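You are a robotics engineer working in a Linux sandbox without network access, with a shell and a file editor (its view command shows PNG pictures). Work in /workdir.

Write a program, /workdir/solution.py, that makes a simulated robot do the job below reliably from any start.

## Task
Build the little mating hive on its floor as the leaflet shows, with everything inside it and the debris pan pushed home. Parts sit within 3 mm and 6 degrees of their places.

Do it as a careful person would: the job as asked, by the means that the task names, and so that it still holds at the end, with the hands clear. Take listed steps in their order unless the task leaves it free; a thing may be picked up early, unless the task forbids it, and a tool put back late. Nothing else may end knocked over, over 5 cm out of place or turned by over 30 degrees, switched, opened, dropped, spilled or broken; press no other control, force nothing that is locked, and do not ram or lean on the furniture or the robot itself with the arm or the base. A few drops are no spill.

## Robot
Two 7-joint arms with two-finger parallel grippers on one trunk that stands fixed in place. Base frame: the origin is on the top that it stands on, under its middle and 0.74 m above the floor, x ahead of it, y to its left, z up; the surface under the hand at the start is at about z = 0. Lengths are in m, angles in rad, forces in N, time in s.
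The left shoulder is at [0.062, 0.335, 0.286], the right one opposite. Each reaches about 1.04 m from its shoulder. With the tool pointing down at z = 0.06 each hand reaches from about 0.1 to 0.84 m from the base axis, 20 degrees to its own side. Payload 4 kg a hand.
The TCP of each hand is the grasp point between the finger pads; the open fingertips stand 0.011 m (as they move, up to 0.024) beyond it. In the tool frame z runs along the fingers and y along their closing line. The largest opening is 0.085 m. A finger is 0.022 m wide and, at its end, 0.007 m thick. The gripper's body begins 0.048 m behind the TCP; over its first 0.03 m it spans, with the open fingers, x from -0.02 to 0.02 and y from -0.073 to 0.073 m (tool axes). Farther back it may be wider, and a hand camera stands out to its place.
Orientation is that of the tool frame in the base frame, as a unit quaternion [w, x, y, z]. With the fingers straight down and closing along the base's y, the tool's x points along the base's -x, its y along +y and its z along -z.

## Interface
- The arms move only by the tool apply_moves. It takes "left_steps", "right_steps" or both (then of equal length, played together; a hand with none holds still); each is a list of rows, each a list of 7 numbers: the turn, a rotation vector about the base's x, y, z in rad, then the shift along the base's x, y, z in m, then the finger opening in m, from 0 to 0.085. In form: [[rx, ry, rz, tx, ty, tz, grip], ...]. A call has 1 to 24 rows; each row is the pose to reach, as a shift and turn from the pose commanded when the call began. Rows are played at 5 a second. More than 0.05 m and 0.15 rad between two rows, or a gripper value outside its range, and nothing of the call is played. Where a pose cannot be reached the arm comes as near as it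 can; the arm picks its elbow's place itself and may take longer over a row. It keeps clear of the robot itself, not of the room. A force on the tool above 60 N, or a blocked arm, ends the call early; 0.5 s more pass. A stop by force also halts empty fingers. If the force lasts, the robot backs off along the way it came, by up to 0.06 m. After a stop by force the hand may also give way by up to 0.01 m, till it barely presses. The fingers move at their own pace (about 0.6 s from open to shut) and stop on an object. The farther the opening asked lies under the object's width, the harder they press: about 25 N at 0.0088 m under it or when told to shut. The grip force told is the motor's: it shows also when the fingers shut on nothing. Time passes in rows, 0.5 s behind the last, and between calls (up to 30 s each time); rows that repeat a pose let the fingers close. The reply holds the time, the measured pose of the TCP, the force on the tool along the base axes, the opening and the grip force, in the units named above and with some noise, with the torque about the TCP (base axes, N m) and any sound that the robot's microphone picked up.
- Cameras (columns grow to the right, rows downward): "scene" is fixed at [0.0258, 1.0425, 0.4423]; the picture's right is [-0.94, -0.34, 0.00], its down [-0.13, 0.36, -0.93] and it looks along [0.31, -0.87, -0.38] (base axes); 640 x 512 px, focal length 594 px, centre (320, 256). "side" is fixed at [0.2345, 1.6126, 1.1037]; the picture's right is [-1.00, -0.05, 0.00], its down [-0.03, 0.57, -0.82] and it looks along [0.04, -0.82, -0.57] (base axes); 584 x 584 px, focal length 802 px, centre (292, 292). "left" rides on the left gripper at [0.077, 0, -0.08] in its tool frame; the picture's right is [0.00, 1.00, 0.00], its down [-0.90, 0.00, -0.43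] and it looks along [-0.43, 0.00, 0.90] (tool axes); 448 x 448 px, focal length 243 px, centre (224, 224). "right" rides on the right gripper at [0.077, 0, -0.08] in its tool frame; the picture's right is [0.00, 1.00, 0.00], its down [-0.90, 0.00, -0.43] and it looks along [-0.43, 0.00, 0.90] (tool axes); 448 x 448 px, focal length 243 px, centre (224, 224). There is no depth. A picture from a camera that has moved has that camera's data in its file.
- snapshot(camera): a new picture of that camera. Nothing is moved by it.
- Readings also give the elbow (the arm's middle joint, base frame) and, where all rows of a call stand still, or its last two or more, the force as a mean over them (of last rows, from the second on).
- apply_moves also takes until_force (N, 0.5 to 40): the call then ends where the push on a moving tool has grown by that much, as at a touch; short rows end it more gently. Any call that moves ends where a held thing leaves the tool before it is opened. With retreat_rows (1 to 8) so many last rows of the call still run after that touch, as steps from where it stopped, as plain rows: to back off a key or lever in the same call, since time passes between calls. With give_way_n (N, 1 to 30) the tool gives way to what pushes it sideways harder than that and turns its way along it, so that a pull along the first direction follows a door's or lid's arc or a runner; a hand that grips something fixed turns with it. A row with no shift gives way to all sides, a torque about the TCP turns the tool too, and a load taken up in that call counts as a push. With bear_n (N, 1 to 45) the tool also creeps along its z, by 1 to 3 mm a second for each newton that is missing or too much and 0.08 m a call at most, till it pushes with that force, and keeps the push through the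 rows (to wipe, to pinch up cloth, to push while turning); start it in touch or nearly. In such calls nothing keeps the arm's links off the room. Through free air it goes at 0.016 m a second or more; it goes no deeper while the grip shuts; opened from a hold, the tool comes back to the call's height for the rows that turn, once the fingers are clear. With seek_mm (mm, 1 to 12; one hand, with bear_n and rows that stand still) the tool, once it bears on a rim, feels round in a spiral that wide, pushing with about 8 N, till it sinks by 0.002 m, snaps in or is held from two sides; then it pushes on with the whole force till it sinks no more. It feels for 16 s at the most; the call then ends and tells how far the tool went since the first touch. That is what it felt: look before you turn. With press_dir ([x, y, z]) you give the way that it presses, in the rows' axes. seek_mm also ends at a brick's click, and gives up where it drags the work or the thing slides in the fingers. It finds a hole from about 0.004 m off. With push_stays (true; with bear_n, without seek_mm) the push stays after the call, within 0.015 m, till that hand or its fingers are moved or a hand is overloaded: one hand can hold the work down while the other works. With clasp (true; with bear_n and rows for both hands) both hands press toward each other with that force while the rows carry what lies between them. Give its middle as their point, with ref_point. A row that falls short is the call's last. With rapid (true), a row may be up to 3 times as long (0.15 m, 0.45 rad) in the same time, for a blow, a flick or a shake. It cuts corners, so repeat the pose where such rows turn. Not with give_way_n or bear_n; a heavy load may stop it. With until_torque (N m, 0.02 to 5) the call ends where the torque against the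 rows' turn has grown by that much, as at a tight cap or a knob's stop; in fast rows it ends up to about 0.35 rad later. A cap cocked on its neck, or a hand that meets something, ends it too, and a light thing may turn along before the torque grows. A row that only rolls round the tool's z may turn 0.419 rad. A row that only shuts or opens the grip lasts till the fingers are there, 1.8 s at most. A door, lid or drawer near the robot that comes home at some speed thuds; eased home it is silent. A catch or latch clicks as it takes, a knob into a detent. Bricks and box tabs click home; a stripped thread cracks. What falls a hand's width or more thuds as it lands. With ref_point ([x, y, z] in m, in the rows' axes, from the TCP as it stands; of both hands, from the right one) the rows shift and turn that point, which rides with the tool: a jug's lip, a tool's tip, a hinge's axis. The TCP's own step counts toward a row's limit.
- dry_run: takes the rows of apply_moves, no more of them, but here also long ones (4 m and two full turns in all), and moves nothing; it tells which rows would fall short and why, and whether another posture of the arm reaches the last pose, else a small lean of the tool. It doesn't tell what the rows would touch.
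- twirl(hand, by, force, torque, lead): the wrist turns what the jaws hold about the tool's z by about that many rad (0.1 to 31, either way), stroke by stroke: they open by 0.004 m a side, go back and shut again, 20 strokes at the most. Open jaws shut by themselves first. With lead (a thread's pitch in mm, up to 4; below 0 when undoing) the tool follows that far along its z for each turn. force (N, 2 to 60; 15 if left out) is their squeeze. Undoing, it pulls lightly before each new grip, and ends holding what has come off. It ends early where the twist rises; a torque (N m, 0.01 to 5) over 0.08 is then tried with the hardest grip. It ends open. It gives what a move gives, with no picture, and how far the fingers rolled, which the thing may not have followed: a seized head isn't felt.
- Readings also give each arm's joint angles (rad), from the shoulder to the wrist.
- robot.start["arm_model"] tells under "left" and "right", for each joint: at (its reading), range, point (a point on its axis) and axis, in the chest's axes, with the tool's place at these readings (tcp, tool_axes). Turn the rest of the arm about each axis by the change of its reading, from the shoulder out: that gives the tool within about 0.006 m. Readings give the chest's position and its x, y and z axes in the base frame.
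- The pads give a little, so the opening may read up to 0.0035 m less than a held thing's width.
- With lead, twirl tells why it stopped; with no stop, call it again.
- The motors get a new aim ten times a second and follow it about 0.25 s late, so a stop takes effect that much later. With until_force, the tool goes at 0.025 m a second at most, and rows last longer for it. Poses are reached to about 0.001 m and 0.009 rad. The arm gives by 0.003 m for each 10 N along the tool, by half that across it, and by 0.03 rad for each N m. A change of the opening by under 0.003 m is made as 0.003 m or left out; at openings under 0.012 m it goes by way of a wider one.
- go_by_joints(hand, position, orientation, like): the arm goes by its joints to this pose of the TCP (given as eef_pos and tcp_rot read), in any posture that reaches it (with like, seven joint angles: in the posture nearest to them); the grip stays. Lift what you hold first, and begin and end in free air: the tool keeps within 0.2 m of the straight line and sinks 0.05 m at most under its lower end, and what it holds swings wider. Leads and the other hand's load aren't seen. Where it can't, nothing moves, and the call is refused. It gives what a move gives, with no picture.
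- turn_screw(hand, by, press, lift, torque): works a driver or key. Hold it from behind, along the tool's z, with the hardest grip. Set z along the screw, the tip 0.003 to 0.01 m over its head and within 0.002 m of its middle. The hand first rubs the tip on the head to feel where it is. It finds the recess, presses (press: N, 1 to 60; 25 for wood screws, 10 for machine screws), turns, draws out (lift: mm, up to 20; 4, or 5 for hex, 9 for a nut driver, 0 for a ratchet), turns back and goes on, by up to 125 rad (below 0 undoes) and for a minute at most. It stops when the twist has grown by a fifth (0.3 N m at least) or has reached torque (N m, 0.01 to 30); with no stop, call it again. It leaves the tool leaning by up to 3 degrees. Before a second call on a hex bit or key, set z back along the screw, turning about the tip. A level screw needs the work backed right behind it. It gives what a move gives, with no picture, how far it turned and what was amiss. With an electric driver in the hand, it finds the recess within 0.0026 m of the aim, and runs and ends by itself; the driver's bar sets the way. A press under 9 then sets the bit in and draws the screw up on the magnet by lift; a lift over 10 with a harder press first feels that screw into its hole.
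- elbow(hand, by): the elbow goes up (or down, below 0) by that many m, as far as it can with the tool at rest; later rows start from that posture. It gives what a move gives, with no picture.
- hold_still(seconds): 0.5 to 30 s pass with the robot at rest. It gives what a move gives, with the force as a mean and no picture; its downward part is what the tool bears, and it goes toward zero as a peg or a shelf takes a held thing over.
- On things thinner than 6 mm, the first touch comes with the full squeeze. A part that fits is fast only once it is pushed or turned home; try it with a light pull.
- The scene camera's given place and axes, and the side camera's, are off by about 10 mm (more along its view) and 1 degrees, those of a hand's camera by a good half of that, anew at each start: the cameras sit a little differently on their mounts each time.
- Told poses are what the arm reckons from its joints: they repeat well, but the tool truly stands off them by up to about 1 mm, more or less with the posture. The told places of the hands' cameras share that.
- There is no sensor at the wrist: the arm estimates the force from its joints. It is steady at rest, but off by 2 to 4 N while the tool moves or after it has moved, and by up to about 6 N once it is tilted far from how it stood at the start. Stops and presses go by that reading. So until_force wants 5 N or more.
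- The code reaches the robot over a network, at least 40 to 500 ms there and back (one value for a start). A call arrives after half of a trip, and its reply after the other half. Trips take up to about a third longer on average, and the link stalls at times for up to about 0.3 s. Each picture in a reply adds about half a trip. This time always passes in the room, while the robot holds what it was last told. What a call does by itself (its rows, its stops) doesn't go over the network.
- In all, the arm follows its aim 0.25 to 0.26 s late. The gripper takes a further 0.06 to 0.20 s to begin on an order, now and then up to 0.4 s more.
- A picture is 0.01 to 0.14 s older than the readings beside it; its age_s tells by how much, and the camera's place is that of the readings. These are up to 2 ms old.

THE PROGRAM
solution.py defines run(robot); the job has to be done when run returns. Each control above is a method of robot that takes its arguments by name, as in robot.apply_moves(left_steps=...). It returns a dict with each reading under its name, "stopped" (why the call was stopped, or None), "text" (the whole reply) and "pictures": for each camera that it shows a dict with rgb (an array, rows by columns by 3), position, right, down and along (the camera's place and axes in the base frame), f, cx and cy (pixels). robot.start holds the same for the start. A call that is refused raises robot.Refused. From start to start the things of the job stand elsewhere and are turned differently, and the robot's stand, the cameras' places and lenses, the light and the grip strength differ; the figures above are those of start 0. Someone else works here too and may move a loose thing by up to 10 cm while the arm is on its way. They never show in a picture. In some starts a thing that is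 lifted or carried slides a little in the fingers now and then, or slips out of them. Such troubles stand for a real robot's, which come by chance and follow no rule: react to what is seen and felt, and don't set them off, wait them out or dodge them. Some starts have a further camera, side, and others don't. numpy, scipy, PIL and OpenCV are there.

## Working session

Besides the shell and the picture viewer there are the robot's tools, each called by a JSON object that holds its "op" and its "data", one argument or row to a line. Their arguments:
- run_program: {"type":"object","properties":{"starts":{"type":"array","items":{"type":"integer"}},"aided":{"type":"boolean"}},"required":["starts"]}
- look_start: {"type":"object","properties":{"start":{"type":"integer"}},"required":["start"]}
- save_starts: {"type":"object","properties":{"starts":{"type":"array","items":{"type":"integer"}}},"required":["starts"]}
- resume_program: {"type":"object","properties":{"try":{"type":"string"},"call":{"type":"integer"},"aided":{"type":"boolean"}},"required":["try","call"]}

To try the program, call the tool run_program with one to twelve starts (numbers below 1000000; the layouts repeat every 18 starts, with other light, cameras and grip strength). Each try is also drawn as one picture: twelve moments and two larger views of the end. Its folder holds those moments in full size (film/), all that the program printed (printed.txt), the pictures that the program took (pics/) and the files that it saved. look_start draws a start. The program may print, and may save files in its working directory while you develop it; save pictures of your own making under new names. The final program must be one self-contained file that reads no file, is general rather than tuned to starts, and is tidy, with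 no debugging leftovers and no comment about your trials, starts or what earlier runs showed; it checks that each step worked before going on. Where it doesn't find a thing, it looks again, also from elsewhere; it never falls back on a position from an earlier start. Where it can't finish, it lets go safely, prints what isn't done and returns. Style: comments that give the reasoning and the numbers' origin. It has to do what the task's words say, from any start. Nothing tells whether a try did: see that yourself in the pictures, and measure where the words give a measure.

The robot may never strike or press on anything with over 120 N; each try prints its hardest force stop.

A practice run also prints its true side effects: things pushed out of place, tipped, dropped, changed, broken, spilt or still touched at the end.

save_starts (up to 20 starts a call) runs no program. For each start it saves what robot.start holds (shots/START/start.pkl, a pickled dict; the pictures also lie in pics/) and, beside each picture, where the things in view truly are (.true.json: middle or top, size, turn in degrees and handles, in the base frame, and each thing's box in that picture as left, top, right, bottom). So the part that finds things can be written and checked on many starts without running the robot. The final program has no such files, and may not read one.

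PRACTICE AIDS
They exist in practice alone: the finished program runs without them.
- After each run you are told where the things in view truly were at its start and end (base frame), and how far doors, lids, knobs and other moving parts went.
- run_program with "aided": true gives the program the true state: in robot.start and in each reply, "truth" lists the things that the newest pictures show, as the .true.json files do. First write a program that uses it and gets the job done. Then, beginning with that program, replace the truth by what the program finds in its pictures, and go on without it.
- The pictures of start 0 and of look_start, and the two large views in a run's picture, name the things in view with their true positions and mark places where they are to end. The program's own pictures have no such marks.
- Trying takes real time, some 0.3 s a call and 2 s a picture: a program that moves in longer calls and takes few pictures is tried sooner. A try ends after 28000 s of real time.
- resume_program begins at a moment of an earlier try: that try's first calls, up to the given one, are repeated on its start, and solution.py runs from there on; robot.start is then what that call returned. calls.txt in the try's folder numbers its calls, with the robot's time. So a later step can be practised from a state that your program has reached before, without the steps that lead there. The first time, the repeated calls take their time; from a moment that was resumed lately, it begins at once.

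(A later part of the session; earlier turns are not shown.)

```bash
cd /workdir && cat src/e_world.py src/f_planning.py
```

```text
# ----------------------------------------------------------------------------
# What is known of the table.
# ----------------------------------------------------------------------------
HALF_TURN = flat(0, 0, np.pi)
UPRIGHT = [np.eye(4)]


def lying(shape, *turns):
    """The poses in which the shape rests on the table after each of these turns (degrees)."""
    rotations = [turn(np.radians(vector)) for vector in turns]
    return [pose(-R @ shape.middle * [1, 1, 0] - EZ * (shape.edges[:, :3] @ R[2]).min(), R) for R in rotations]


# How far a thing may be off, as turns and shifts.  In the jaws it lies flat against the pads,
# but may slide and turn between them; in a seat it keeps within the play of grooves or pegs,
# unless it has been left sitting askew or high.
IN_JAWS = np.array([0.004, 0.08, 0.008, 4 * MM, 0.6 * MM, 4 * MM])
SEATED = np.array([0.005, 0.005, 0.005, 0.5 * MM, 0.5 * MM, 0.5 * MM])
IN_RACK = np.array([0.02, 0.02, 0.02, 2 * MM, 2 * MM, 0.5 * MM])
ASKEW = np.array([0.02, 0.02, 0.03, 2 * MM, 2 * MM, 3 * MM])

# A thing whose pictures score this much is taken without trying other places.
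SURE = 0.58
# How far a thing is looked for that someone has moved (by up to 0.1 m).
MOVED = 0.14
RESTS = {CELL: UPRIGHT + lying(CELL, (0, 76, 0)), BLOCK: UPRIGHT + lying(BLOCK, (0, 90, 0), (90, 0, 0))}


class World:
    """The things of the job; those that have been found make up the scene."""

    def __init__(self):
        def new(name, shape, at=np.eye(4), on=None):
            return Thing(name, shape, at, on)

        self.room = new("room", ROOM)
        self.leaflet, self.table = new("leaflet", LEAFLET, LEAN, self.room), new("table", TABLE, on=self.room)
        self.floor, self.pan = new("floor", FLOOR), new("debris pan", PAN)
        self.feeder, self.candy = new("feeder", FEEDER), new("candy", CANDY)
        self.block, self.crown = new("entrance block", BLOCK), new("crown board", CROWN)
        self.cell, self.roof = new("queen cell", CELL), new("roof", ROOF)
        self.stand = new("cell stand", CELL_STAND)
        # The racks hold their parts 44 and 46 mm apart, on a base 8 mm thick.
        self.wall_rack, self.frame_rack = new("wall rack", WALL_RACK), new("frame rack", FRAME_RACK)
        walls = zip(("entrance wall", "end wall", "side wall", "side wall"), (ENTRANCE_WALL, END_WALL, SIDE_WALL, SIDE_WALL))
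        self.entrance_wall, self.end_wall, *self.side_walls = (
            new(name, shape, flat(0, (44 * i - 66) * MM, z=8 * MM), self.wall_rack) for i, (name, shape) in enumerate(walls))
        frames = zip(("frame", "frame", "frame", "excluder"), (FRAME, FRAME, FRAME, EXCLUDER))
        *self.frames, self.excluder = (
            new(name, shape, flat((46 * i - 69) * MM, 0, z=8 * MM), self.frame_rack) for i, (name, shape) in enumerate(frames))
        self.things = [thing for value in vars(self).values() for thing in np.atleast_1d(value)]
        self.scene = []

    def on_table(self, places, margin=0.0):
        """Which places lie on the table, as far as that is known."""
        if self.room not in self.scene:
            return np.linalg.norm(places - [0.3, 0], axis=1) < 0.9
        local = carry(inverse(self.room.T), np.c_[places, np.zeros(len(places))])[:, :2]
        return ((local > TABLE.least[:2] + margin) & (local < TABLE.most[:2] - margin)).all(1)

    def forget(self, thing):
        self.scene = [other for other in self.scene if other not in family(thing, self.things)]

    def telling(self, thing):
        """What is looked for to find the thing: the racks' bases are of the table's colour,
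        so their parts speak for them."""
        group = family(thing, self.things)
        return group if thing.shape in GRASPS else group[1:] or group

    def admit(self, thing):
        self.scene += [member for member in family(thing, self.things) if member is not self.table and member not in self.scene]

    def guess(self, thing, views):
        """Put the thing where the search likes it best, unchecked."""
        thing.T = np.eye(4)
        for thing.T in likely_places(views, self.scene, self.telling(thing), self.on_table, 1):
            self.admit(thing)

    def find(self, thing, views, near=None, first=False):
        """Search the views for the thing with what rides on it; if found, it joins the scene.

        near is a place and a distance to keep to.  With first, it is first tried where it was.
        """
        def within(places):
            return self.on_table(places) & (near is None or np.linalg.norm(places - near[0][:2], axis=1) < near[1])

        was = thing.T
        self.forget(thing)
        best = self.confirm(thing, views, False) if first else 0
        best_pose = thing.T if best else was
        for rest in RESTS.get(thing.shape, UPRIGHT):
            if best > SURE:
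                break
            thing.T = rest
            for rank, move in enumerate(likely_places(views, self.scene, self.telling(thing), within, 4)):
                thing.T = move @ rest
                score = self.confirm(thing, views) * (0.97 - 0.07 * rank)
                if score > best:
                    best, best_pose = score, thing.T
        thing.T = best_pose
        if best > 0:
            self.admit(thing)
        return best > 0

    def confirm(self, thing, views, turning=True):
        """Fit the thing from where it is thought to be; zero if the pictures don't bear it out."""
        scene, telling = list(dict.fromkeys(self.scene + family(thing, self.things))), self.telling(thing)
        views = sorted(views, key=lambda v: -v.worth(telling))[:4]
        rough = (20, 16, 12, 9, 7, 6) if thing is self.room else ()
        edges, colours, length = try_fit(views, scene, {thing: standing(15 * MM, 0.2)}, (*rough, 4, 3, 2, 1.5, 1.5), telling)
        if turning and thing.shape in (CROWN, FLOOR):
            self.orient(thing, views, scene)
            edges, colours, length = support(views, scene, telling)
        NOTE("confirm", thing.name, thing.T, edges, colours, length)
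        # Where the table meets the dark walls, much of its edge doesn't show.
        enough = 0.3 if thing is self.room else 0.45
        return edges * min(1, 0.4 + colours) if edges > enough and colours > 0.3 and length > 25 else 0

    def follow(self, part, views):
        """Fit a held part; tells how well the pictures bear it out.

        If it isn't where it was, it is tried slid down by up to 36 mm and swung round the pads.
        """
        def fitted(at, reaches):
            part.at = at
            edges, colours, _ = try_fit(views, self.scene, {part: IN_JAWS}, reaches, [part])
            return edges * min(1, 0.4 + colours), part.at

        was, hand = part.at, part.on
        best, at = fitted(was, (5, 4, 3, 2, 1.5, 1.5))
        NOTE("follow", part.name, best)
        if best < SURE:
            down, pads = -hand.T[2, :3] * [1, 0, 1], pose(EZ * (fingertip(hand.gap) - 8 * MM))
            starts = [pads @ pose(rotation=turn(EY * angle)) @ inverse(pads) @ shifted(was, down * slide)
                      for slide in np.arange(0, 37, 4) * MM for angle in np.arange(-6, 7) * 0.12]
            score, other = max((fitted(start, (12, 9, 7, 5, 3, 2, 1.5)) for start in starts), key=lambda found: found[0])
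            NOTE("   wide", score, apart(other, was))
            if score > best + 0.12:
                best, at = score, other
        part.at = at
        return best

    def in_sight(self, thing, views):
        """The share of the thing's upper faces that the best of the views would show."""
        points = np.vstack([carry(t.T, t.shape.skin[t.shape.skin[:, 3:6] @ t.T[2, :3] > 0.4][::5, :3]) for t in self.telling(thing)])
        others = [other for other in self.scene if other not in family(thing, self.things)]
        return max(view.visible(carry(inverse(view.T), points), others).mean() for view in views)

    def refresh(self, views, place, but):
        """Bring up to date what else is in good sight near this place."""
        for thing in list(self.scene):
            if (thing.on is None and thing not in (self.room, *but) and math.dist(thing.middle(), place) < 0.3
                    and self.in_sight(thing, views) > 0.8):
                self.find(thing, views, (thing.middle(), MOVED), True)
                self.admit(thing)

    def orient(self, thing, views, scene):
        """Of the two ways round that a nearly symmetric thing may stand, take the one that fits."""
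        ways, scores = (thing.T, thing.T @ HALF_TURN), []
        for thing.T in ways:
            scores.append(support(views, scene, [thing])[0])
        thing.T = ways[np.argmax(scores)]
def NOTE(*a): pass

# ----------------------------------------------------------------------------
# Planning: room to move, grasps, postures and routes.
# ----------------------------------------------------------------------------
NO_BALLS = np.zeros((0, 4))
AMPLE = 0.05
SWIVELS = np.array([0, -0.3, 0.3, -0.65, 0.65, -1.0, 1.0])


def room_from_things(balls, things, table=True):
    """For each set of balls, how near it comes to the things or the table (AMPLE at most)."""
    flat_list = balls.reshape(-1, 4)
    undersides = flat_list[:, 2] - flat_list[:, 3]
    gaps = np.minimum(undersides, AMPLE) if table else np.full(len(undersides), AMPLE)
    for thing in things:
        T, shape = thing.T, thing.shape
        near = np.flatnonzero(undersides < thing.middle()[2] + abs(T[2, :3]) @ shape.half + AMPLE)
        local = (flat_list[near, :3] - T[:3, 3]) @ T[:3, :3]
        close = (np.maximum(abs(local - shape.middle) - shape.half, 0) ** 2).sum(1) < (flat_list[near, 3] + AMPLE) ** 2
        near = near[close]
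        gaps[near] = np.minimum(gaps[near], shape.distance(local[close]) - flat_list[near, 3])
    return gaps.reshape(balls.shape[:-1]).min(-1)


def room_from_balls(balls, others):
    """For each set of balls, how near it comes to other balls (one set for all, or one for each)."""
    balls, others = np.float32(balls), np.float32(others)
    a, b = balls[..., :3], others[..., :3]
    squares = (a * a).sum(-1)[..., None] + (b * b).sum(-1)[..., None, :] - 2 * a @ b.swapaxes(-1, -2)
    return (np.sqrt(abs(squares)) - balls[..., 3:] - others[..., None, :, 3]).min((-1, -2))


def placed(tools, balls):
    """The balls of a tool frame at each of these poses."""
    centres = balls[:, :3] @ tools[..., :3, :3].swapaxes(-1, -2) + tools[..., None, :3, 3]
    return np.concatenate([centres, np.broadcast_to(balls[:, 3:], (*centres.shape[:-1], 1))], -1)


def raised(T, heights):
    return np.array([shifted(T, EZ * height) for height in heights])


class Space:
    """The room that one arm has among some things and the rest of the robot.

    The limbs' shapes and paths are less exactly known than the hand's, so they are
    given 8 mm more from things; the robot itself is given 10 mm more.
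    """

    def __init__(self, arm, things, others, gap, load=NO_BALLS):
        self.arm, self.things, self.gap, self.load = arm, things, gap, load
        self.others = np.vstack([POLE_BALLS, others])

    def room(self, q, hand_too=True):
        out, carriers = [np.zeros(0)], self.arm.carriers
        column, upper, limbs = (carriers == 0).sum(), (carriers <= 1).sum(), len(carriers)
        for i in range(0, len(q), 200):
            balls = self.arm.balls(q[i:i + 200], self.gap, self.load)
            from_robot = np.minimum(room_from_balls(balls[:, column:], self.others),
                                    room_from_balls(balls[:, (carriers <= 3).sum():], balls[:, :upper]))
            from_things = room_from_things(balls[:, column:limbs], self.things) - 8 * MM
            if hand_too:
                from_things = np.minimum(from_things, room_from_things(balls[:, limbs:], self.things))
            out.append(np.minimum(from_robot - 10 * MM, from_things))
        return np.concatenate(out)

    def postures(self, lines, hand_too=False):
        """For each line of tool poses: the best postures along it, and what they cost (inf: none).

        Dear are a swung elbow, little room, joints near their stops, and a stretched
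        elbow or wrist, where small steps of the tool ask for large ones of the joints.
        """
        count, length = lines.shape[:2]
        best, costs = np.zeros((count, length, 7)), np.full(count, np.inf)
        for swivel in SWIVELS:
            todo = np.flatnonzero(costs > abs(swivel) + 0.15)
            if len(todo) == 0:
                break
            q, good = self.arm.solve(lines[todo], swivel)
            q, good = q.reshape(-1, length, 7), good.reshape(-1, length).all(1)
            good &= (abs(np.diff(q, axis=1)) < 1.5).all((1, 2))
            todo, q = todo[good], q[good]
            room = self.room(q.reshape(-1, 7), hand_too).reshape(-1, length).min(1)
            cost = (abs(swivel) + 40 * (0.03 - room).clip(0) + np.where(room > 0, 0, np.inf)
                    + 5 * (0.25 - self.arm.slack(q).min(1)).clip(0) + 3 * (0.6 - q[..., 3].min(1)).clip(0)
                    + 4 * (0.35 - abs(q[..., 5]).min(1)).clip(0))
            better = cost < costs[todo]
            best[todo[better]], costs[todo[better]] = q[better], cost[better]
        return best, costs

    def route(self, start, goal, lean=np.pi):
        """Postures that lead from start to goal by straight moves of the joints, or None.

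        The shortest way over random by-places is tried, and what proves blocked is struck
        out.  lean is how far a load may tip on the way.  20 mm of room are wanted, except
        near the ends, and less is put up with only if there is no such way.
        """
        dice = np.random.default_rng(1)
        ends = np.array([start, goal])
        end_rooms = self.room(ends)
        uprights = self.arm.links(ends)[:, 7, 2, :3]

        def passable(q, wanted):
            tools = self.arm.links(q)[:, 7]
            way = np.linalg.norm((q[:, None] - ends) * LEVERS, axis=2)
            needed = np.minimum(wanted, (np.minimum(end_rooms, 0.01) - MM + 0.15 * way).min(1))
            level = (tools[:, 2, :3] @ uprights.T).max(1) > math.cos(lean + math.acos(min(1, uprights[0] @ uprights[1])) / 2) - (lean > 2)
            return level & (self.room(q) >= needed)

        for wanted, count, spread in (0.02, 0, 0), (0.02, 60, 0.08), (0.012, 200, 0.14), (0.005, 400, 0.2):
            shares = dice.uniform(-0.3, 1.3, (count, 1)).clip(0, 1)
            seeds = start + shares * (goal - start) + dice.normal(0, spread, (count, 7)) * [2, 0, 2, 0, 0, 0, 0]
            nodes = ends
            if count:
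                tools = self.arm.links(start + shares * (goal - start))[:, 7]
                tools[:, :3, 3] += dice.normal(0, spread, (count, 3)) * dice.uniform(0, 1, (count, 1)) + dice.uniform(0, 0.25, (count, 1)) * EZ
                vias, good = self.arm.settle(seeds, tools, 10)
                vias = vias[good & (self.arm.slack(vias) > 0.1)]
                nodes = np.vstack([ends, vias[passable(vias, wanted + 5 * MM)]]) if len(vias) else ends
            # Each stop on the way costs as much as 0.15 m of travel.
            lengths = np.linalg.norm((nodes[:, None] - nodes) * LEVERS, axis=2) + 0.15
            checked = set()
            for _ in range(2 + count):
                distances, previous = dijkstra(lengths, directed=False, indices=1, return_predecessors=True)
                if np.isinf(distances[0]):
                    break
                path = [0]
                while path[-1] != 1:
                    path.append(previous[path[-1]])
                for a, b in set(itertools.pairwise(path)) - checked:
                    shares = steps(abs(nodes[b] - nodes[a]) @ LEVERS, 0.015)[:, None]
                    q = nodes[a] + shares * (nodes[b] - nodes[a])
                    if not (passable(q[len(q) // 12::6], wanted).all() and passable(q, wanted).all()):
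                        lengths[a, b] = lengths[b, a] = np.inf
                        break
                    checked.add((a, b))
                else:
                    return list(nodes[path[1:]])
        return None


# About how far the hand's outermost parts move for each radian of each joint.
LEVERS = np.array([0.7, 0.7, 0.5, 0.55, 0.35, 0.35, 0.15])


class Grasp:
    """The tool's pose in a thing's frame, the width that the jaws close on, and a cost."""

    def __init__(self, tool, width, cost=0.0):
        self.tool, self.width, self.cost = tool, width, cost


def grasps(centres, across, width, beyond, cost=0.0):
    """Grasps from every side round the line on which the jaws close, with the camera either way.

    The pads meet the thing at one of the centres (mm) and the fingertips reach beyond it
    by one of these lengths; the earlier a centre or a length is named, the better it is.
    """
    found = []
    for (i, centre), (j, extra) in itertools.product(enumerate(centres), enumerate(beyond)):
        for pitch, sign in itertools.product(np.radians(np.arange(0, 360, 12)), (1, -1)):
            y = sign * unit(across)
            z = turn(y * pitch) @ (-EZ if abs(y[2]) < 0.9 else EX)
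            tool = pose(np.array(centre) * MM + z * (extra * MM - fingertip(width * MM)), np.array([np.cross(y, z), y, z]).T)
            found.append(Grasp(tool, width * MM, cost + 0.5 * ((i + 1) // 2) + 0.6 * j))
    return found


def along(centre, axis, *offsets):
    """The centre, and the places either way from it along an axis."""
    return [centre] + [centre + sign * offset * axis for offset in offsets for sign in (1, -1)]


CORNERS = list(itertools.product((1, -1), repeat=2))
GRASPS = {
    FLOOR: sum((grasps([(94.5 * a, 58 * b, 108)], EX, 25, [17]) + grasps([(98 * a, 54.5 * b, 108)], EY, 25, [17], 0.5) for a, b in CORNERS), []),
    PAN: grasps([(0, -78.5, 18)], EX, 16, [10, 4]),
    FEEDER: grasps(along((0, 0, 66), EY, 22), EX, 45, [14]),
    CANDY: grasps([(0, 0, 29)], EX, 32, [5]) + grasps([(0, 0, 29)], EY, 72, [5], 1.0),
    END_WALL: grasps(along((0, 0, 91), EX, 24), EY, 8, [17, 8]),
    ENTRANCE_WALL: grasps(along((0, 0, 91), EX, 24), EY, 8, [17, 8]),
    SIDE_WALL: grasps(along((0, 0, 85), EX, 40), EY, 8, [15, 6]),
    EXCLUDER: grasps(along((0, 0, 94), EY, 25), EX, 6, [9, 4]),
    BLOCK: grasps(along((0, 0, 17), EX, 4, 7.5), EY, 50, [7, 3]) + grasps(along((0, 0, 16), EY, 14), EX, 12, [7, 2]),
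    FRAME: grasps(along((0, 0, 82), EY, 25), EX, 18, [12, 4]),
    CROWN: grasps(along((0, 0, 16), EY, 20, 36), EX, 14, [7, 3]),
    CELL: sum((grasps([(0, 0, 38)], turn(EZ * angle) @ EX, 21.6, [4]) for angle in np.radians(np.arange(0, 180, 15))), []),
    ROOF: grasps(along((0, 0, 48), EX, 16), EY, 14, [8, 3]) + grasps([(0, 0, 48)], EX, 60, [8, 3], 0.7),
}


def push(pitch, sign):
    """Nearly shut fingers, 3 mm over the pan's tab and 4 mm behind its knob."""
    gap, y, z = 5 * MM, sign * EX, turn(EX * pitch) @ -EZ
    tips = [(0, back * MM, (6 + 11 * abs(math.sin(pitch))) * MM) for back in range(-130, -80)]
    tools = np.array([pose(tip - z * fingertip(gap), np.array([np.cross(y, z), y, z]).T) for tip in tips])
    knob = Thing("knob", Shape(rod(0, -73, 8, (3, 28), RED)), np.eye(4))
    return Grasp(tools[room_from_things(placed(tools, finger_balls(gap)), [knob], False) > 4 * MM][-1], gap)


PUSHES = [push(pitch, sign) for pitch in np.radians(np.arange(-48, 49, 12)) for sign in (1, -1)]
```

```bash
cd /workdir && cat src/g_robot.py src/h_transfer.py
```

```text
# ----------------------------------------------------------------------------
# The robot.
# ----------------------------------------------------------------------------
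WIDE = 0.085


class Trouble(Exception):
    """A step didn't work out; it may be tried afresh."""


class Hand:
    """One arm with its gripper and camera: the last readings, and what it was last told."""

    def __init__(self, name, start):
        self.name, self.arm, self.camera = name, Arm(start, name), Camera()
        self.read(start)
        self.aim, self.grip, self.load, self.width = self.T, WIDE, None, 0.0

    def read(self, reply):
        w, x, y, z = reply[self.name + "_tcp_rot"]
        self.T = pose(reply[self.name + "_eef_pos"], Rotation.from_quat([x, y, z, w]).as_matrix())
        self.q = np.array(reply[self.name + "_joint angles"])
        self.gap = min(reply[self.name + "_finger_gap"], WIDE)
        self.force = np.array(reply[self.name + "_ft_force"])

    def holds(self):
        """Whether the jaws rest on a thing of the expected width; the pads give by up to 3.5 mm."""
        return max(self.width - 4 * MM, self.grip + 0.4 * MM) < self.gap < self.width + 2.5 * MM

    def load_balls(self):
        return NO_BALLS if self.load is None else placed(self.load.at, self.load.shape.balls)

    def balls(self, loaded=False):
        return self.arm.balls(self.q, self.gap, self.load_balls() if loaded else NO_BALLS)[0]

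    def column(self):
        """The part of the arm that can't get out of the way."""
        return self.arm.limbs[self.arm.carriers == 0]


class Rig:
    """Moves and pictures, planned against the world."""

    def __init__(self, robot, world):
        self.robot, self.world = robot, world
        self.hands = [Hand(name, robot.start) for name in HANDS]

    def other(self, hand):
        return self.hands[hand is self.hands[0]]

    def call(self, control, **arguments):
        """Call the robot; tells why the call was stopped, if it was."""
        try:
            reply = getattr(self.robot, control)(**arguments)
        except self.robot.Refused as refusal:
            raise Trouble(f"the robot refused a move ({refusal})") from None
        for hand in self.hands:
            hand.read(reply)
        return reply["stopped"]

    def line(self, hand, goal, row=0.02, grip=None, hold=0, **guard):
        """Move the tool straight to the goal in rows of this length; tells whether it was stopped."""
        hand.grip = hand.grip if grip is None else float(np.clip(grip, 0, WIDE))
        distance, angle = apart(hand.aim, goal)
        count = max(1, math.ceil(distance / row), math.ceil(angle / (4 * row)))
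        way = [between(hand.aim, goal, min(1, (i + 1) / count)) for i in range(count + hold)]
        for i in range(0, len(way), 24):
            rows = [[*turn_of(T[:3, :3] @ hand.aim[:3, :3].T).tolist(), *(T - hand.aim)[:3, 3].tolist(), hand.grip] for T in way[i:i + 24]]
            stopped = self.call("apply_moves", **{hand.name + "_steps": rows}, **guard)
            hand.aim = way[i:i + 24][-1]
            # After a stop, or short of a pose, the next rows count from where the tool is.
            if stopped or apart(hand.aim, hand.T)[0] > 8 * MM:
                hand.aim = hand.T
                return stopped or "fell short"
        return None

    def home_in(self, hand, goal, points, along):
        """Bring the tool to the goal so that these points of it lie right, seen along a direction.

        The arm reaches a pose only to 1 mm and half a degree, but tells where it is to
        0.1 mm: so it is aimed off by what it missed till that is under 0.3 mm.
        """
        aim = goal
        for _ in range(7):
            self.line(hand, aim, hold=2)
            misses = carry(hand.T, points) - carry(goal, points)
            misses -= np.outer(misses @ along, along)
            NOTE("   home_in", np.linalg.norm(misses, axis=1).max() * 1000)
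            if np.linalg.norm(misses, axis=1).max() < 0.3 * MM:
                break
            twist = along * (turn_of(hand.T[:3, :3] @ goal[:3, :3].T) @ along)
            middle = pose(carry(aim, points.mean(0)))
            aim = middle @ nudge(-0.6 * np.r_[twist, misses.mean(0)]) @ inverse(middle) @ aim

    def jaws(self, hand, opening):
        self.line(hand, hand.aim, grip=opening, hold=2)

    def space(self, hand, without=(), whole=True):
        """The hand's space, with the other arm as it stands or (not whole) taken to give way."""
        other = self.other(hand)
        things = [thing for thing in self.world.scene if thing not in without and not (hand.load and hand.load in (thing, thing.on))]
        return Space(hand.arm, things, other.balls(True) if whole else other.column(), hand.gap, hand.load_balls())

    def swing(self, hand, goal):
        """Go by the joints, in pieces short enough for the robot: it lets the tool stray
        0.2 m from the straight line and sink 0.05 m under its lower end."""
        q = np.linspace(hand.q, goal, 21)
        tools = hand.arm.links(q)[:, 7]
        places = tools[:, :3, 3]
        if (np.linalg.norm(places - np.linspace(places[0], places[-1], 21), axis=1).max() > 0.13
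                or places[:, 2].min() < places[[0, -1], 2].min() - 0.03):
            self.swing(hand, q[10])
            return self.swing(hand, goal)
        x, y, z, w = Rotation.from_matrix(tools[-1, :3, :3]).as_quat().tolist()
        stopped = self.call("go_by_joints", hand=hand.name, position=places[-1].tolist(), orientation=[w, x, y, z], like=goal.tolist())
        hand.aim = hand.T if stopped else tools[-1]
        if stopped:
            raise Trouble(f"the {hand.name} arm was stopped on its way ({stopped})")

    def travel(self, hand, goal):
        """Bring the arm to a posture by a free route; the other arm gives way if it must."""
        if abs(hand.q - goal).max() < 0.01:
            return
        lean = np.pi if hand.load is None else 0.45
        self.make_way(hand, goal[None])
        route = self.space(hand).route(hand.q, goal, lean)
        if route is None and self.park(self.other(hand)):
            route = self.space(hand).route(hand.q, goal, lean)
        if route is None:
            raise Trouble(f"no free route for the {hand.name} arm")
        for posture in route:
            self.swing(hand, posture)

    def make_way(self, hand, postures):
        """Have the other arm keep 50 mm off these postures."""
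        other = self.other(hand)
        needed = hand.arm.balls(postures, WIDE, hand.load_balls())[:, len(hand.column()):]
        if room_from_balls(needed, other.balls()[len(other.column()):]).min() < 0.05:
            self.park(other, needed.reshape(-1, 4))

    def park(self, hand, keep_off=NO_BALLS):
        """Raise the arm into a crook over its own column; tells whether it moved."""
        if hand.load is not None:
            return False
        outward = np.sign(hand.arm.shoulder[1]) * hand.arm.signs[0]
        q = np.array([(outward * azimuth, lean, 0, 1.2 - lean, 0, 1.7, hand.q[6].clip(-2.8, 2.8))
                      for azimuth in (0.9, 0.5, 1.4, 0, 2.0, -0.5, -1.2) for lean in (-0.35, -0.7, 0)])
        space = self.space(hand)
        room = np.minimum(space.room(q), room_from_balls(hand.arm.balls(q, hand.gap), np.vstack([keep_off, POLE_BALLS])) - 0.03)
        for goal in q[np.argsort(-room.clip(None, 0.03), kind="stable")][:3]:
            if abs(goal - hand.q).max() < 0.1:
                return False
            route = space.route(hand.q, goal)
            if route is not None:
                for posture in route:
                    self.swing(hand, posture)
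                return True
        return False

    def picture(self, hand):
        """A picture from the hand's camera, once the arm has come to rest."""
        self.call("hold_still", seconds=0.5)
        picture = self.robot.snapshot(camera=hand.name)["pictures"][hand.name]
        return View(picture, hand.camera, np.vstack([POLE_BALLS] + [h.balls() for h in self.hands]))

    def look(self, *wishes):
        """A picture from a camera aimed as wished, or None."""
        hand = self.aim_camera(*wishes)
        return hand and self.picture(hand)

    def aim_camera(self, points, distance, hands=None, dislike=None, keep_off=NO_BALLS):
        """Bring a camera to where it sees these points from about that far; tells its hand, or None.

        dislike(directions) is an added cost for each direction from the points to the camera.
        """
        target = points.mean(0)
        directions = np.array([turn(EZ * azimuth) @ turn(-EY * elevation) @ EX
                               for azimuth in np.radians(np.arange(0, 360, 30)) for elevation in np.radians([20, 35, 50, 65, 80])])
        cameras, costs = [], []
        for direction, extra in zip(directions, dislike(directions) if dislike else 1 - directions[:, 2]):
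            for farther in 1, 1.5:
                eye = target + farther * distance * direction
                hidden = np.min([t.shape.hits(carry(inverse(t.T), eye), (points - eye) @ t.T[:3, :3]) for t in self.world.scene], 0) < 0.97
                side = unit(np.cross(direction, EZ))
                for roll in np.radians(np.arange(0, 360, 45)):
                    # Aimed 12 degrees off, the points show in the upper part, clear of the fingers.
                    cameras.append(pose(eye, np.array([side, np.cross(side, direction), -direction]).T @ turn(EZ * roll) @ turn(-EX * 0.2)))
                    costs.append(extra + 4 * hidden.mean() + 2 * (farther - 1))
        tools, costs = np.array(cameras) @ inverse(MOUNT), np.array(costs)
        tools, costs = tools[tools[:, 2, 2] < 0], costs[tools[:, 2, 2] < 0]
        choices = []
        for hand in hands or [h for h in self.hands if h.load is None]:
            space = self.space(hand, whole=self.other(hand).load is not None)
            space.others = np.vstack([space.others, keep_off])
            cheap = np.argsort(costs)[:400]
            q, posture_costs = space.postures(tools[cheap, None], hand_too=True)
            q, total = q[:, 0], costs[cheap] + posture_costs + 0.5 * np.linalg.norm((q[:, 0] - hand.q) * LEVERS, axis=1)
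            for i in np.argsort(total)[:25]:
                if np.isfinite(total[i]):
                    eye = (tools[cheap[i]] @ MOUNT)[:3, 3]
                    sight = chain(target, eye + 0.1 * unit(target - eye), 0.01)
                    body = np.vstack([hand.arm.balls(q[i], hand.gap)[0, :len(hand.arm.limbs)], space.others])
                    choices.append((total[i] + 3 * (room_from_balls(sight, body) < -0.005), hand, q[i]))
        for _, hand, posture in sorted(choices, key=lambda choice: choice[0])[:4]:
            try:
                self.travel(hand, posture)
            except Trouble:
                continue
            return hand
        return None

# ----------------------------------------------------------------------------
# The leaflet's steps.
# ----------------------------------------------------------------------------
class Step:
    """How one part goes into a seat, given in the frame of a thing of the shape `on` (None: the table).

    turns: in how many ways round it fits.  entry: how many mm from the seat the close fit
    begins.  drop: how many mm above the seat it is let go, where the fingers can't follow.
    """

    def __init__(self, shape, seat, on=FLOOR, turns=2, entry=0, drop=0):
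        self.shape, self.seat, self.on, self.turns, self.drop = shape, seat, on, turns, drop
        self.out = -EY if (shape, on) == (PAN, FLOOR) else EZ
        end = drop * EZ
        mouth = end + self.out * (entry - end @ self.out)
        # The part is lined up 4 mm before the close fit.  It comes there from 25 mm over the pins.
        hover = mouth + 4 * self.out
        free = [max(159 - seat[2, 3] / MM, entry + 25) * EZ if on in (FLOOR, None) else (entry + 55) * EZ]
        if (shape, on) == (PAN, FLOOR):
            free = [hover - 10 * EY + 45 * EZ]
        if (shape, on) == (BLOCK, FLOOR):
            # Its pocket lies only 3 mm off the entrance wall, so it comes in from outside.
            free = [(-20, 0, 35), (-20, 0, 80)]
        self.offsets = np.array([end, mouth, hover, *free]) * MM

    def leading_points(self, at, host):
        """The corners of the part (in its own frame) that go in first, when it stands at this pose."""
        out = at[:3, :3].T @ host.T[:3, :3] @ self.out
        corners = self.shape.middle + self.shape.half * np.array(list(itertools.product((1, -1), repeat=3)))
        return corners[np.argsort(corners @ out)[:4]]

    def ways(self, frame):
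        """For each way round: the part's poses from where it is let go out to free air."""
        seats = [self.seat @ flat(0, 0, 2 * np.pi * i / self.turns) for i in range(self.turns)]
        return [frame @ np.array([shifted(seat, by) for by in self.offsets]) for seat in seats]


def seat(x, y, z, yaw=0.0):
    return flat(x * MM, y * MM, yaw, z * MM)


def set_down(part, at, host=None):
    """The step that puts the part on the table, or between the 22 mm pegs of its rack."""
    return Step(part.shape, at, host and host.shape, turns=1, entry=22 if host else 0)


# The leaflet's order.  The seats are the middles of the slot, grooves, pockets and notches;
# the pan is carried 1 mm over the slot's bottom.
STEPS = [
    Step(PAN, seat(0, -9.5, 4), turns=1, entry=112, drop=1.3),
    Step(FEEDER, seat(58.4, 0, DECK), entry=4),
    Step(CANDY, seat(0, 0, 2), FEEDER, entry=78, drop=56),
    Step(END_WALL, seat(98, 0, DECK, np.pi / 2), entry=100),
    Step(ENTRANCE_WALL, seat(-98, 0, DECK, np.pi / 2), entry=100),
    Step(SIDE_WALL, seat(0, 58, DECK), turns=1, entry=100),
    Step(SIDE_WALL, seat(0, -58, DECK), turns=1, entry=100),
    Step(EXCLUDER, seat(23.9, 0, DECK), entry=10),
    Step(BLOCK, seat(-111, 0, DECK), entry=4),
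    *(Step(FRAME, seat(x, 0, EAVES - 10 - 77), entry=10, drop=2.5) for x in (-0.1, -33.2, -66.1)),
    Step(CROWN, seat(0, 0, EAVES), turns=1, entry=8),
    Step(CELL, seat(-49.6, 0, 6 - 31), CROWN, turns=6, entry=31),
    Step(ROOF, seat(0, 0, 117), entry=31),
]

# ----------------------------------------------------------------------------
# Choosing how a thing is taken from one place to another.
# ----------------------------------------------------------------------------
# How one grasp works out at one place: the arm's postures along the way, the
# opening of the jaws there, and the cost.
Fit = collections.namedtuple("Fit", "way postures opening cost")
Transfer = collections.namedtuple("Transfer", "hand grasp take give cost")

# By how much the jaws open wider than the thing, with what that costs: to come down
# round a thing takes more room than to let go of it.
TO_TAKE = (24 * MM, 0), (14 * MM, 0.4), (8 * MM, 1.2)
TO_GIVE = (12 * MM, 0), (6 * MM, 0.2), (3.5 * MM, 0.6)


def fits(rig, hand, part, way, choices, margins, standing_at=None):
    """Those of the grasps that work all along a way of the part's poses, each with its Fit.

    The way starts where the part rests, and the open hand comes or goes straight above that.
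    """
    choices = list(choices)
    if not choices:
        return {}
    tools = way @ np.array([grasp.tool for grasp in choices])[:, None]
    widths = np.array([grasp.width for grasp in choices])
    leans = np.arccos(np.clip(-tools[:, 0, 2, 2], -1, 1))
    costs = np.where(leans < 1.35, (leans / 0.55) ** 2, np.inf)
    space = rig.space(hand, [part], whole=False)
    space.load, space.gap = NO_BALLS, WIDE / 2
    resting = Thing(part.name, part.shape, way[0] if standing_at is None else standing_at)
    lifts = raised(np.eye(4), [0, 0.012, 0.025, 0.05, 0.08])
    openings = np.zeros(len(choices))
    for width in np.unique(widths):
        these = np.flatnonzero((widths == width) & np.isfinite(costs))
        above = lifts @ tools[these, :1]
        closed = np.minimum.reduce([
            room_from_things(placed(tools[these], finger_balls(width)), space.things).min(1),
            room_from_things(placed(np.hstack([above, tools[these]]), HAND_BALLS), space.things).min(1) - 2 * MM,
            room_from_things(placed(above, HAND_BALLS), [resting]).min(1) - 2 * MM])
        best = np.full(len(these), np.inf)
        for margin, cost in margins:
            todo = np.flatnonzero((best > cost + 0.3) & (closed > MM))
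            opening = min(width + margin, WIDE)
            balls = placed(above[todo], finger_balls(opening))
            room = np.minimum(room_from_things(balls, space.things).min(1), closed[todo])
            # Beside the thing itself the open fingers have only the room that their opening gives.
            feasible = (room > MM) & (room_from_things(balls, [resting]).min(1) > MM)
            total = np.where(feasible, cost + 150 * (5 * MM - room).clip(0), np.inf)
            openings[these[todo[total < best[todo]]]] = opening
            best[todo] = np.minimum(best[todo], total)
        costs[these] += best
    good = np.flatnonzero(np.isfinite(costs))
    postures, arm_costs = space.postures(tools[good])
    return {choices[i]: Fit(way, q, openings[i], costs[i] + cost)
            for i, q, cost in zip(good, postures, arm_costs) if np.isfinite(cost)}


def cheapest(tables):
    """For each grasp the best of its fits in several tables, each table with an added cost."""
    best = {}
    for table, extra in tables:
        for grasp, found in table.items():
            if grasp not in best or found.cost + extra < best[grasp].cost:
                best[grasp] = found._replace(cost=found.cost + extra)
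    return best


def takings(rig, hand, part, at):
    """The grasps by which the hand can pick the part up from a pose.

    It is lifted clear of everything (150 mm) if the arm reaches that far, else of the
    racks' pegs.  A light thing that lies at the end of the arm's reach may also be met
    askew, since the closing jaws square it up.
    """
    choices = GRASPS[part.shape]
    high = fits(rig, hand, part, raised(at, [0, 0.07, 0.15]), choices, TO_TAKE)
    rest = [grasp for grasp in choices if grasp not in high]
    tables = [(high, 0), (fits(rig, hand, part, raised(at, [0, 0.05]), rest, TO_TAKE), 0.8)]
    if part.shape in (BLOCK, CANDY) and not any(table for table, _ in tables):
        for askew in -0.25, 0.25, -0.5, 0.5:
            way = raised(pose(at[:3, 3], turn(EZ * askew) @ at[:3, :3]), [0, 0.05])
            tables.append((fits(rig, hand, part, way, choices, [(45 * MM, 0)], at), 1 + 4 * abs(askew)))
    return cheapest(tables)


def givings(rig, hand, part, ways, choices):
    """Those of the grasps by which the hand can bring the part to the end of one of these ways."""
    return cheapest([(fits(rig, hand, part, way, choices, TO_GIVE), 0) for way in ways])


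def best_transfer(rig, part, ways, takes):
    """The best way to bring the part along one of these ways, given each hand's takings; or None."""
    found = []
    for hand, take in takes.items():
        for grasp, give in givings(rig, hand, part, ways, take).items():
            swing = np.linalg.norm((take[grasp].postures[-1] - give.postures[-1]) * LEVERS)
            found.append(Transfer(hand, grasp, take[grasp], give, grasp.cost + take[grasp].cost + give.cost + 0.2 * swing))
    return min(found, key=lambda transfer: transfer.cost, default=None)


def reach_cost(rig, points):
    """For points on the table: how far each is outside the ring round an arm's column in
    which that arm works easily from above; summed over the arms, with the better one doubled."""
    spans = np.array([np.linalg.norm(points[..., :2] - hand.arm.shoulder[:2], axis=-1) for hand in rig.hands])
    outside = (0.30 - spans).clip(0) + (spans - 0.62).clip(0)
    return outside.sum(0) + outside.min(0)


def free_places(rig, thing, balls, others, wanted, turns):
    """Upright poses on a 25 mm grid at which these balls of the thing lie on the table and
    touch nothing, with a cost that grows as room and reach fall short."""
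    grid = np.mgrid[0.1:0.8:0.025, -0.5:0.5:0.025].reshape(2, -1).T
    rotations = np.array([flat(0, 0, yaw) for yaw in np.arange(turns) * 2 * np.pi / turns])
    poses = np.tile(rotations, (len(grid), 1, 1))
    poses[:, :2, 3] = np.repeat(grid, turns, 0)
    poses = np.vstack([[thing.T], poses])
    poses = poses[reach_cost(rig, poses[:, :3, 3]) < 0.45]
    robot = np.vstack([POLE_BALLS] + [hand.column() for hand in rig.hands])
    costs = []
    for i in range(0, len(poses), 500):
        spread = placed(poses[i:i + 500], balls)
        room = np.minimum(room_from_things(spread, others, table=False), room_from_balls(spread, robot) - 0.02)
        on_table = rig.world.on_table(spread[..., :2].reshape(-1, 2), 0.01).reshape(len(spread), -1).all(1)
        costs.append(np.where(on_table & (room > 6 * MM), 3 * (1 - room / wanted).clip(0) ** 2, np.inf)
                     + 10 * reach_cost(rig, spread).mean(1))
    costs = np.concatenate(costs)
    return poses[np.isfinite(costs)], costs[np.isfinite(costs)]


def spread_out(poses, costs, count):
    """The cheapest few of the poses, leaving out those within 60 mm and 35 degrees of a cheaper one."""
    chosen = []
    for i in np.argsort(costs)[:3000]:
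        if len(chosen) < count and all(np.any(np.greater(apart(poses[i], other), (0.06, 0.6))) for other in chosen):
            chosen.append(poses[i])
    return chosen
```

```bash
cd /workdir && sed -n 1,260p src/i_job.py
```

```text
# ----------------------------------------------------------------------------
# The job.
# ----------------------------------------------------------------------------
DOWN = np.diag([-1.0, 1, -1])
# How far under a thing's width the jaws are sent: 10 mm gives the full grip.
SQUEEZE = {CANDY: 3 * MM}
# The things that stand safely on the bare table.
STABLE = FLOOR, PAN, FEEDER, CANDY, BLOCK, CROWN, ROOF
# Till the walls are found the arms keep between their own columns, and within 0.75 m.
CAGE = Shape(mirrored(box(900, (400, 900), (0, 1500), PLAIN), 1) + box((750, 900), 400, (0, 1500), PLAIN), spacing=1.0)


GROUND = Thing("ground", None, np.eye(4))


def slab(height):
    """Stands for whatever hasn't been seen yet."""
    return Thing("unseen", Shape(box(1500, 1500, (0, height), PLAIN), spacing=1.0), np.eye(4))


class Job:
    def __init__(self, robot):
        self.world = World()
        self.rig = Rig(robot, self.world)
        self.floor = self.world.floor
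        self.built, self.origin, self.witness = [], None, None
        self.dice = np.random.default_rng(0)

    # ---- Looking round ----

    def survey(self):
        """Find everything, and learn the cameras' mounts from it."""
        world, rig = self.world, self.rig
        # Till the table has been seen, the hands stay high and the limbs over 200 mm.
        world.scene = [slab(200)]
        views = []
        for hand in rig.hands:
            rig.line(hand, shifted(hand.T, EZ * max(0, 0.42 - hand.T[2, 3])), 0.04, WIDE)
        # The hand that is farthest over on the other's side goes first.
        order = sorted(rig.hands, key=lambda h: h.T[1, 3] * np.sign(h.arm.shoulder[1]))
        for hand in order:
            posture = hand.arm.solve(pose((0.33, 0.2 * np.sign(hand.arm.shoulder[1]), 0.45), DOWN), 0)[0][0]
            rig.travel(hand, np.r_[posture[:6], 2.4 * np.sign(hand.q[6])])
        for hand in order:
            start = hand.q
            for quarter in range(4):
                rig.swing(hand, start - quarter * np.pi / 2 * np.sign(start[6]) * np.eye(7)[6])
                views.append(rig.picture(hand))
            hand.camera.learn_table(views[-4:])
        world.scene = []
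        world.find(world.room, views)
        large = [world.floor, world.wall_rack, world.frame_rack, world.crown, world.pan, world.roof]
        for thing in large:
            world.guess(thing, views)
        self.calibrate(views, (8, 7, 6, 5, 4, 3, 2, 2, 1.5))
        for thing in [world.room] + large:
            if thing in world.scene and not world.confirm(thing, views):
                world.forget(thing)
        self.search([world.room, *large, world.feeder, world.candy, world.block, world.cell], views, [world.stand])
        # Close and slanting views of the floor fix the mounts along their lines of sight.
        corners = carry(self.floor.T, FLOOR.balls[:12, :3])
        for hand in order:
            for side in 1, -1:
                wanted = unit(EZ + side * 0.7 * EY)
                views.append(rig.look(corners, 0.27, [hand], lambda directions: 3 * (1 - directions @ wanted)))
        views = [view for view in views if view]
        self.calibrate(views, (4, 3, 2, 1.5, 1.5, 1.5))
        for thing in world.crown, *world.side_walls:
            world.orient(thing, views, world.scene)

    def calibrate(self, views, reaches):
        parts = [thing for thing in self.world.scene if thing.shape in GRASPS]
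        free = {thing.on or thing: standing(10 * MM, 0.1) for thing in parts}
        free.update({thing: standing(0.5 * MM, 0.01) for thing in parts if thing.on})
        fit(views, self.world.scene, free, reaches, True, parts)
        for view in views:
            view.camera.doubt = 2 * MM
            view.mask_robot()

    def search(self, things, views, optional=(), near=None):
        """Find these things in the views, looking further where the table has been seen worst."""
        world, rig = self.world, self.rig
        places = np.mgrid[-0.3:1.15:0.04, -1:1:0.04, 0.02:1].reshape(3, -1).T
        for _ in range(12):
            for thing in [*things, *optional]:
                if thing not in world.scene and views:
                    world.find(thing, views, near)
            missing = [thing for thing in things if thing not in world.scene]
            spots = places[world.on_table(places[:, :2], 0.04)]
            spots = spots[room_from_things(np.c_[spots + 0.03 * EZ, 0 * spots[:, 0]][:, None], world.scene) > 0.03]
            spots = spots[room_from_balls(np.c_[spots, 0 * spots[:, 0]][:, None], np.vstack([POLE_BALLS] + [h.column() for h in rig.hands])) > 0.01]
            seen = np.zeros(len(spots))
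            for view in views:
                points = carry(inverse(view.T), spots)
                seen += view.visible(points, world.scene) * (0.6 / np.linalg.norm(points, axis=1)) ** 2
            need = np.exp(-seen) * (1 if near is None else np.exp(-np.linalg.norm(spots - near[0], axis=1) ** 2 / near[1] ** 2))
            if not missing:
                return
            apart_squared = ((spots[:, None] - spots) ** 2).sum(2)
            middle = (np.exp(-apart_squared / 0.15 ** 2) @ need).argmax()
            patch = spots[np.argsort(apart_squared[middle] / need)[:12]]
            unseen = [slab(150)] + [Thing("unseen walls", CAGE, np.eye(4))] * (world.room not in world.scene)
            world.scene += unseen
            view = rig.look(patch + 0.15 * EZ, 0.25)
            world.scene = world.scene[:-len(unseen)]
            views += [view] if view else []
            places = places if view else places[np.linalg.norm(places - spots[middle], axis=1) > 0.15]
        raise Trouble("not found: " + ", ".join(thing.name for thing in missing))

    # ---- Choosing where to build ----

    def unplaced(self, shape):
        return [thing for thing in self.world.things if thing.shape is shape and thing not in self.built]

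    def host(self, step):
        """The thing that has the step's seat."""
        return next((thing for thing in self.world.things if thing.shape is step.on), GROUND)

    def ways(self, step):
        return step.ways(self.host(step).T)

    def takes(self, part, at=None):
        return {hand: takings(self.rig, hand, part, part.T if at is None else at) for hand in self.rig.hands}

    def rehearse(self, site, takes, limit):
        """What all the steps would cost with the floor at this site, as far as the limit."""
        poses = [(thing, thing.on, thing.at) for thing in self.world.things]
        self.floor.T, total, left = site, 0, list(takes)
        for step in STEPS:
            part = next(part for part in left if part.shape is step.shape)
            left.remove(part)
            ways = self.ways(step)
            transfer = best_transfer(self.rig, part, ways, takes[part])
            if transfer is None:
                # A part can be set down and taken afresh, if only some grasp brings it to its seat.
                possible = any(givings(self.rig, hand, part, ways, GRASPS[part.shape]) for hand in self.rig.hands)
                total += 12 if possible and part.shape in STABLE else 40 if possible else np.inf
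            else:
                total += min(transfer.cost, 12)
            part.on, part.at = self.host(step), step.seat
            if total > limit:
                break
        for thing, thing.on, thing.at in poses:
            pass
        return total

    def choose_site(self):
        """Leave the floor where it is if the job can be done there, else move it to free table.

        It needs room all round, and 150 mm before the slot for the pan and the hand that brings it.
        """
        world, rig = self.world, self.rig
        parts = [thing for thing in world.things if thing.shape in GRASPS and thing is not self.floor]
        takes = {part: self.takes(part) for part in parts}
        pan_way = [chain((x, -0.075, 0.008), (x, -0.19, 0.008), 0.012) for x in (-0.05, 0, 0.05)]
        hands_over = [(0, -0.215, 0.02, 0.01), (0, -0.215, 0.11, 0.03), (-0.13, 0, 0.13, 0.03)]
        balls = np.vstack([FLOOR.balls[:40] * [1, 1, 1, 0], *pan_way, hands_over])
        others = [thing for thing in world.scene if thing not in (self.floor, world.pan)]
        poses, costs = free_places(rig, self.floor, balls, others, 0.05, 24)
        clear = room_from_things(placed(poses, FLOOR.balls), [world.pan], table=False) > 0.01
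        here = self.floor.T
        # Moving the floor is reckoned as dear as setting a part down on the way.
        best, chosen = np.inf, None
        if len(poses) and np.array_equal(poses[0], here):
            best = self.rehearse(here, takes, np.inf) - 8
        NOTE("site here", here, best, len(poses))
        floor_takes = self.takes(self.floor)
        for site in spread_out(poses[clear], costs[clear], 8):
            if best < 22:
                break
            transfer = best_transfer(rig, self.floor, self.ways(set_down(self.floor, site)), floor_takes)
            total = np.inf if transfer is None else transfer.cost + self.rehearse(site, takes, best - transfer.cost)
            NOTE("site", site, transfer and transfer.cost, total)
            if total < best:
                best, chosen = total, site
        if best == np.inf:
            raise Trouble("no place on the table has room to build in")
        return chosen

    # ---- Measuring ----

    def locate(self, hand, part):
        """Bring the part's pose, and its neighbours', up to date from the hand's camera."""
        world = self.world
        views = [self.rig.picture(hand)]
        base = part.on or part
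        if not world.find(base, views, (base.middle(), MOVED), True):
            raise Trouble(f"the {base.name} isn't where it was")
        if part.on:
            fit(views, world.scene, {base: standing(MM, 0.01), part: ASKEW if base is self.floor else IN_RACK})
            if part.shape is SIDE_WALL:
                world.orient(part, views, world.scene)
            NOTE("racked", part.name, part.T, support(views, world.scene, [part]))
        world.refresh(views, part.middle(), [base])

    def measure(self, hand, part, host=GROUND):
        """Fit the part, held or just let go, and the host with all on it to new pictures.

        Tells how well they bear the part out.
        """
        world, base = self.world, host.on or host
        views = [self.rig.picture(h) for h in (hand, self.witness) if h]
        if hand.load and not (hand.holds() and world.follow(part, views) > 0.3):
            raise Trouble(f"the {part.name} has slipped")
        free, was, base_was = {}, part.at, base.T
        if base is not GROUND:
            group = [thing for thing in family(base, world.scene) if thing is not part]
            edges, _, length = try_fit(views, world.scene, {base: standing(5 * MM, 0.05)}, (6, 5, 4, 3, 2, 1.5), group)
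            NOTE("   base", base.T, (base.T - base_was)[:3, 3] * 1000, edges, length)
            if length > 150 and edges < 0.35:
                base.T = base_was
                world.forget(base)
                raise Trouble(f"the {base.name} isn't where it was")
            free = {**dict.fromkeys(group, SEATED), base: standing(2 * MM, 0.02)}
        spread = fit(views, world.scene, {**free, part: IN_JAWS if hand.load else ASKEW}, (5, 4, 3, 2, 1.5, 1.5))
        edges, colours, length = support(views, world.scene, [part])
        NOTE("measure", part.name, inverse(host.T) @ part.T, "moved", (part.at - was)[:3, 3] * 1000, "sd", np.sqrt(np.diag(spread[part])) * 1000, edges, colours, length)
        return edges * min(1, 0.4 + colours)

    def call_witness(self, hand, step, plan):
        """Bring the other hand's camera to where it sees the part meet its seat.

        The holder's own camera looks along the pads, so the witness looks across them.
        """
        rig, part = self.rig, hand.load
        points = carry(plan.way[2], step.leading_points(plan.way[2], self.host(step)))
        wanted = unit([side * hand.T[:3, 1] + 0.7 * self.host(step).T[:3, :3] @ step.out for side in (1, -1)])
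        keep_off = hand.arm.balls(plan.postures, WIDE, hand.load_balls()).reshape(-1, 4) + [0, 0, 0, 0.015]
        self.witness = rig.aim_camera(points, 0.13 + part.shape.radius, [rig.other(hand)], lambda d: 3 * (1 - (d @ wanted.T).max(1)), keep_off)
        NOTE("witness", self.witness and (inverse(self.floor.T) @ self.witness.T @ MOUNT)[:3, 3] * 1000)

    # ---- Taking ----

    def take(self, part, transfer):
        """Pick the part up.  It is looked at twice on the way down, in case it has been moved."""
        rig, hand, grasp, plan = self.rig, transfer.hand, transfer.grasp, transfer.take
        NOTE("TAKE", part.name, hand.name, "lean", np.degrees(np.arccos(-grasp.tool[2, 2])), grasp.tool[:3, 3] * 1000, "open", plan.opening * 1000, "cost", transfer.cost)
        planned, self.witness = part.T, None
        on_part = inverse(planned) @ plan.way[0] @ grasp.tool
        top = (plan.way[-1] - plan.way[0])[2, 3]
        rig.make_way(hand, plan.postures)
        rig.travel(hand, plan.postures[-1])
        rig.jaws(hand, plan.opening)
        try:
            for height in (top, 0.04, 0):
                if rig.line(hand, shifted(part.T @ on_part, EZ * height), until_force=7):
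                    raise Trouble(f"the hand met something on its way to the {part.name}")
                if height:
                    self.locate(hand, part)
                    distance, angle = apart(part.T, planned)
                    if distance > 8 * MM or angle > 0.12:
                        raise Trouble(f"the {part.name} has moved")
            rig.jaws(hand, grasp.width - SQUEEZE.get(part.shape, 10 * MM))
            NOTE("gap", hand.gap * 1000, "of", grasp.width * 1000)
            hand.width = grasp.width
            if not hand.holds():
                rig.jaws(hand, plan.opening)
                raise Trouble(f"the jaws missed the {part.name}")
        except Trouble:
```

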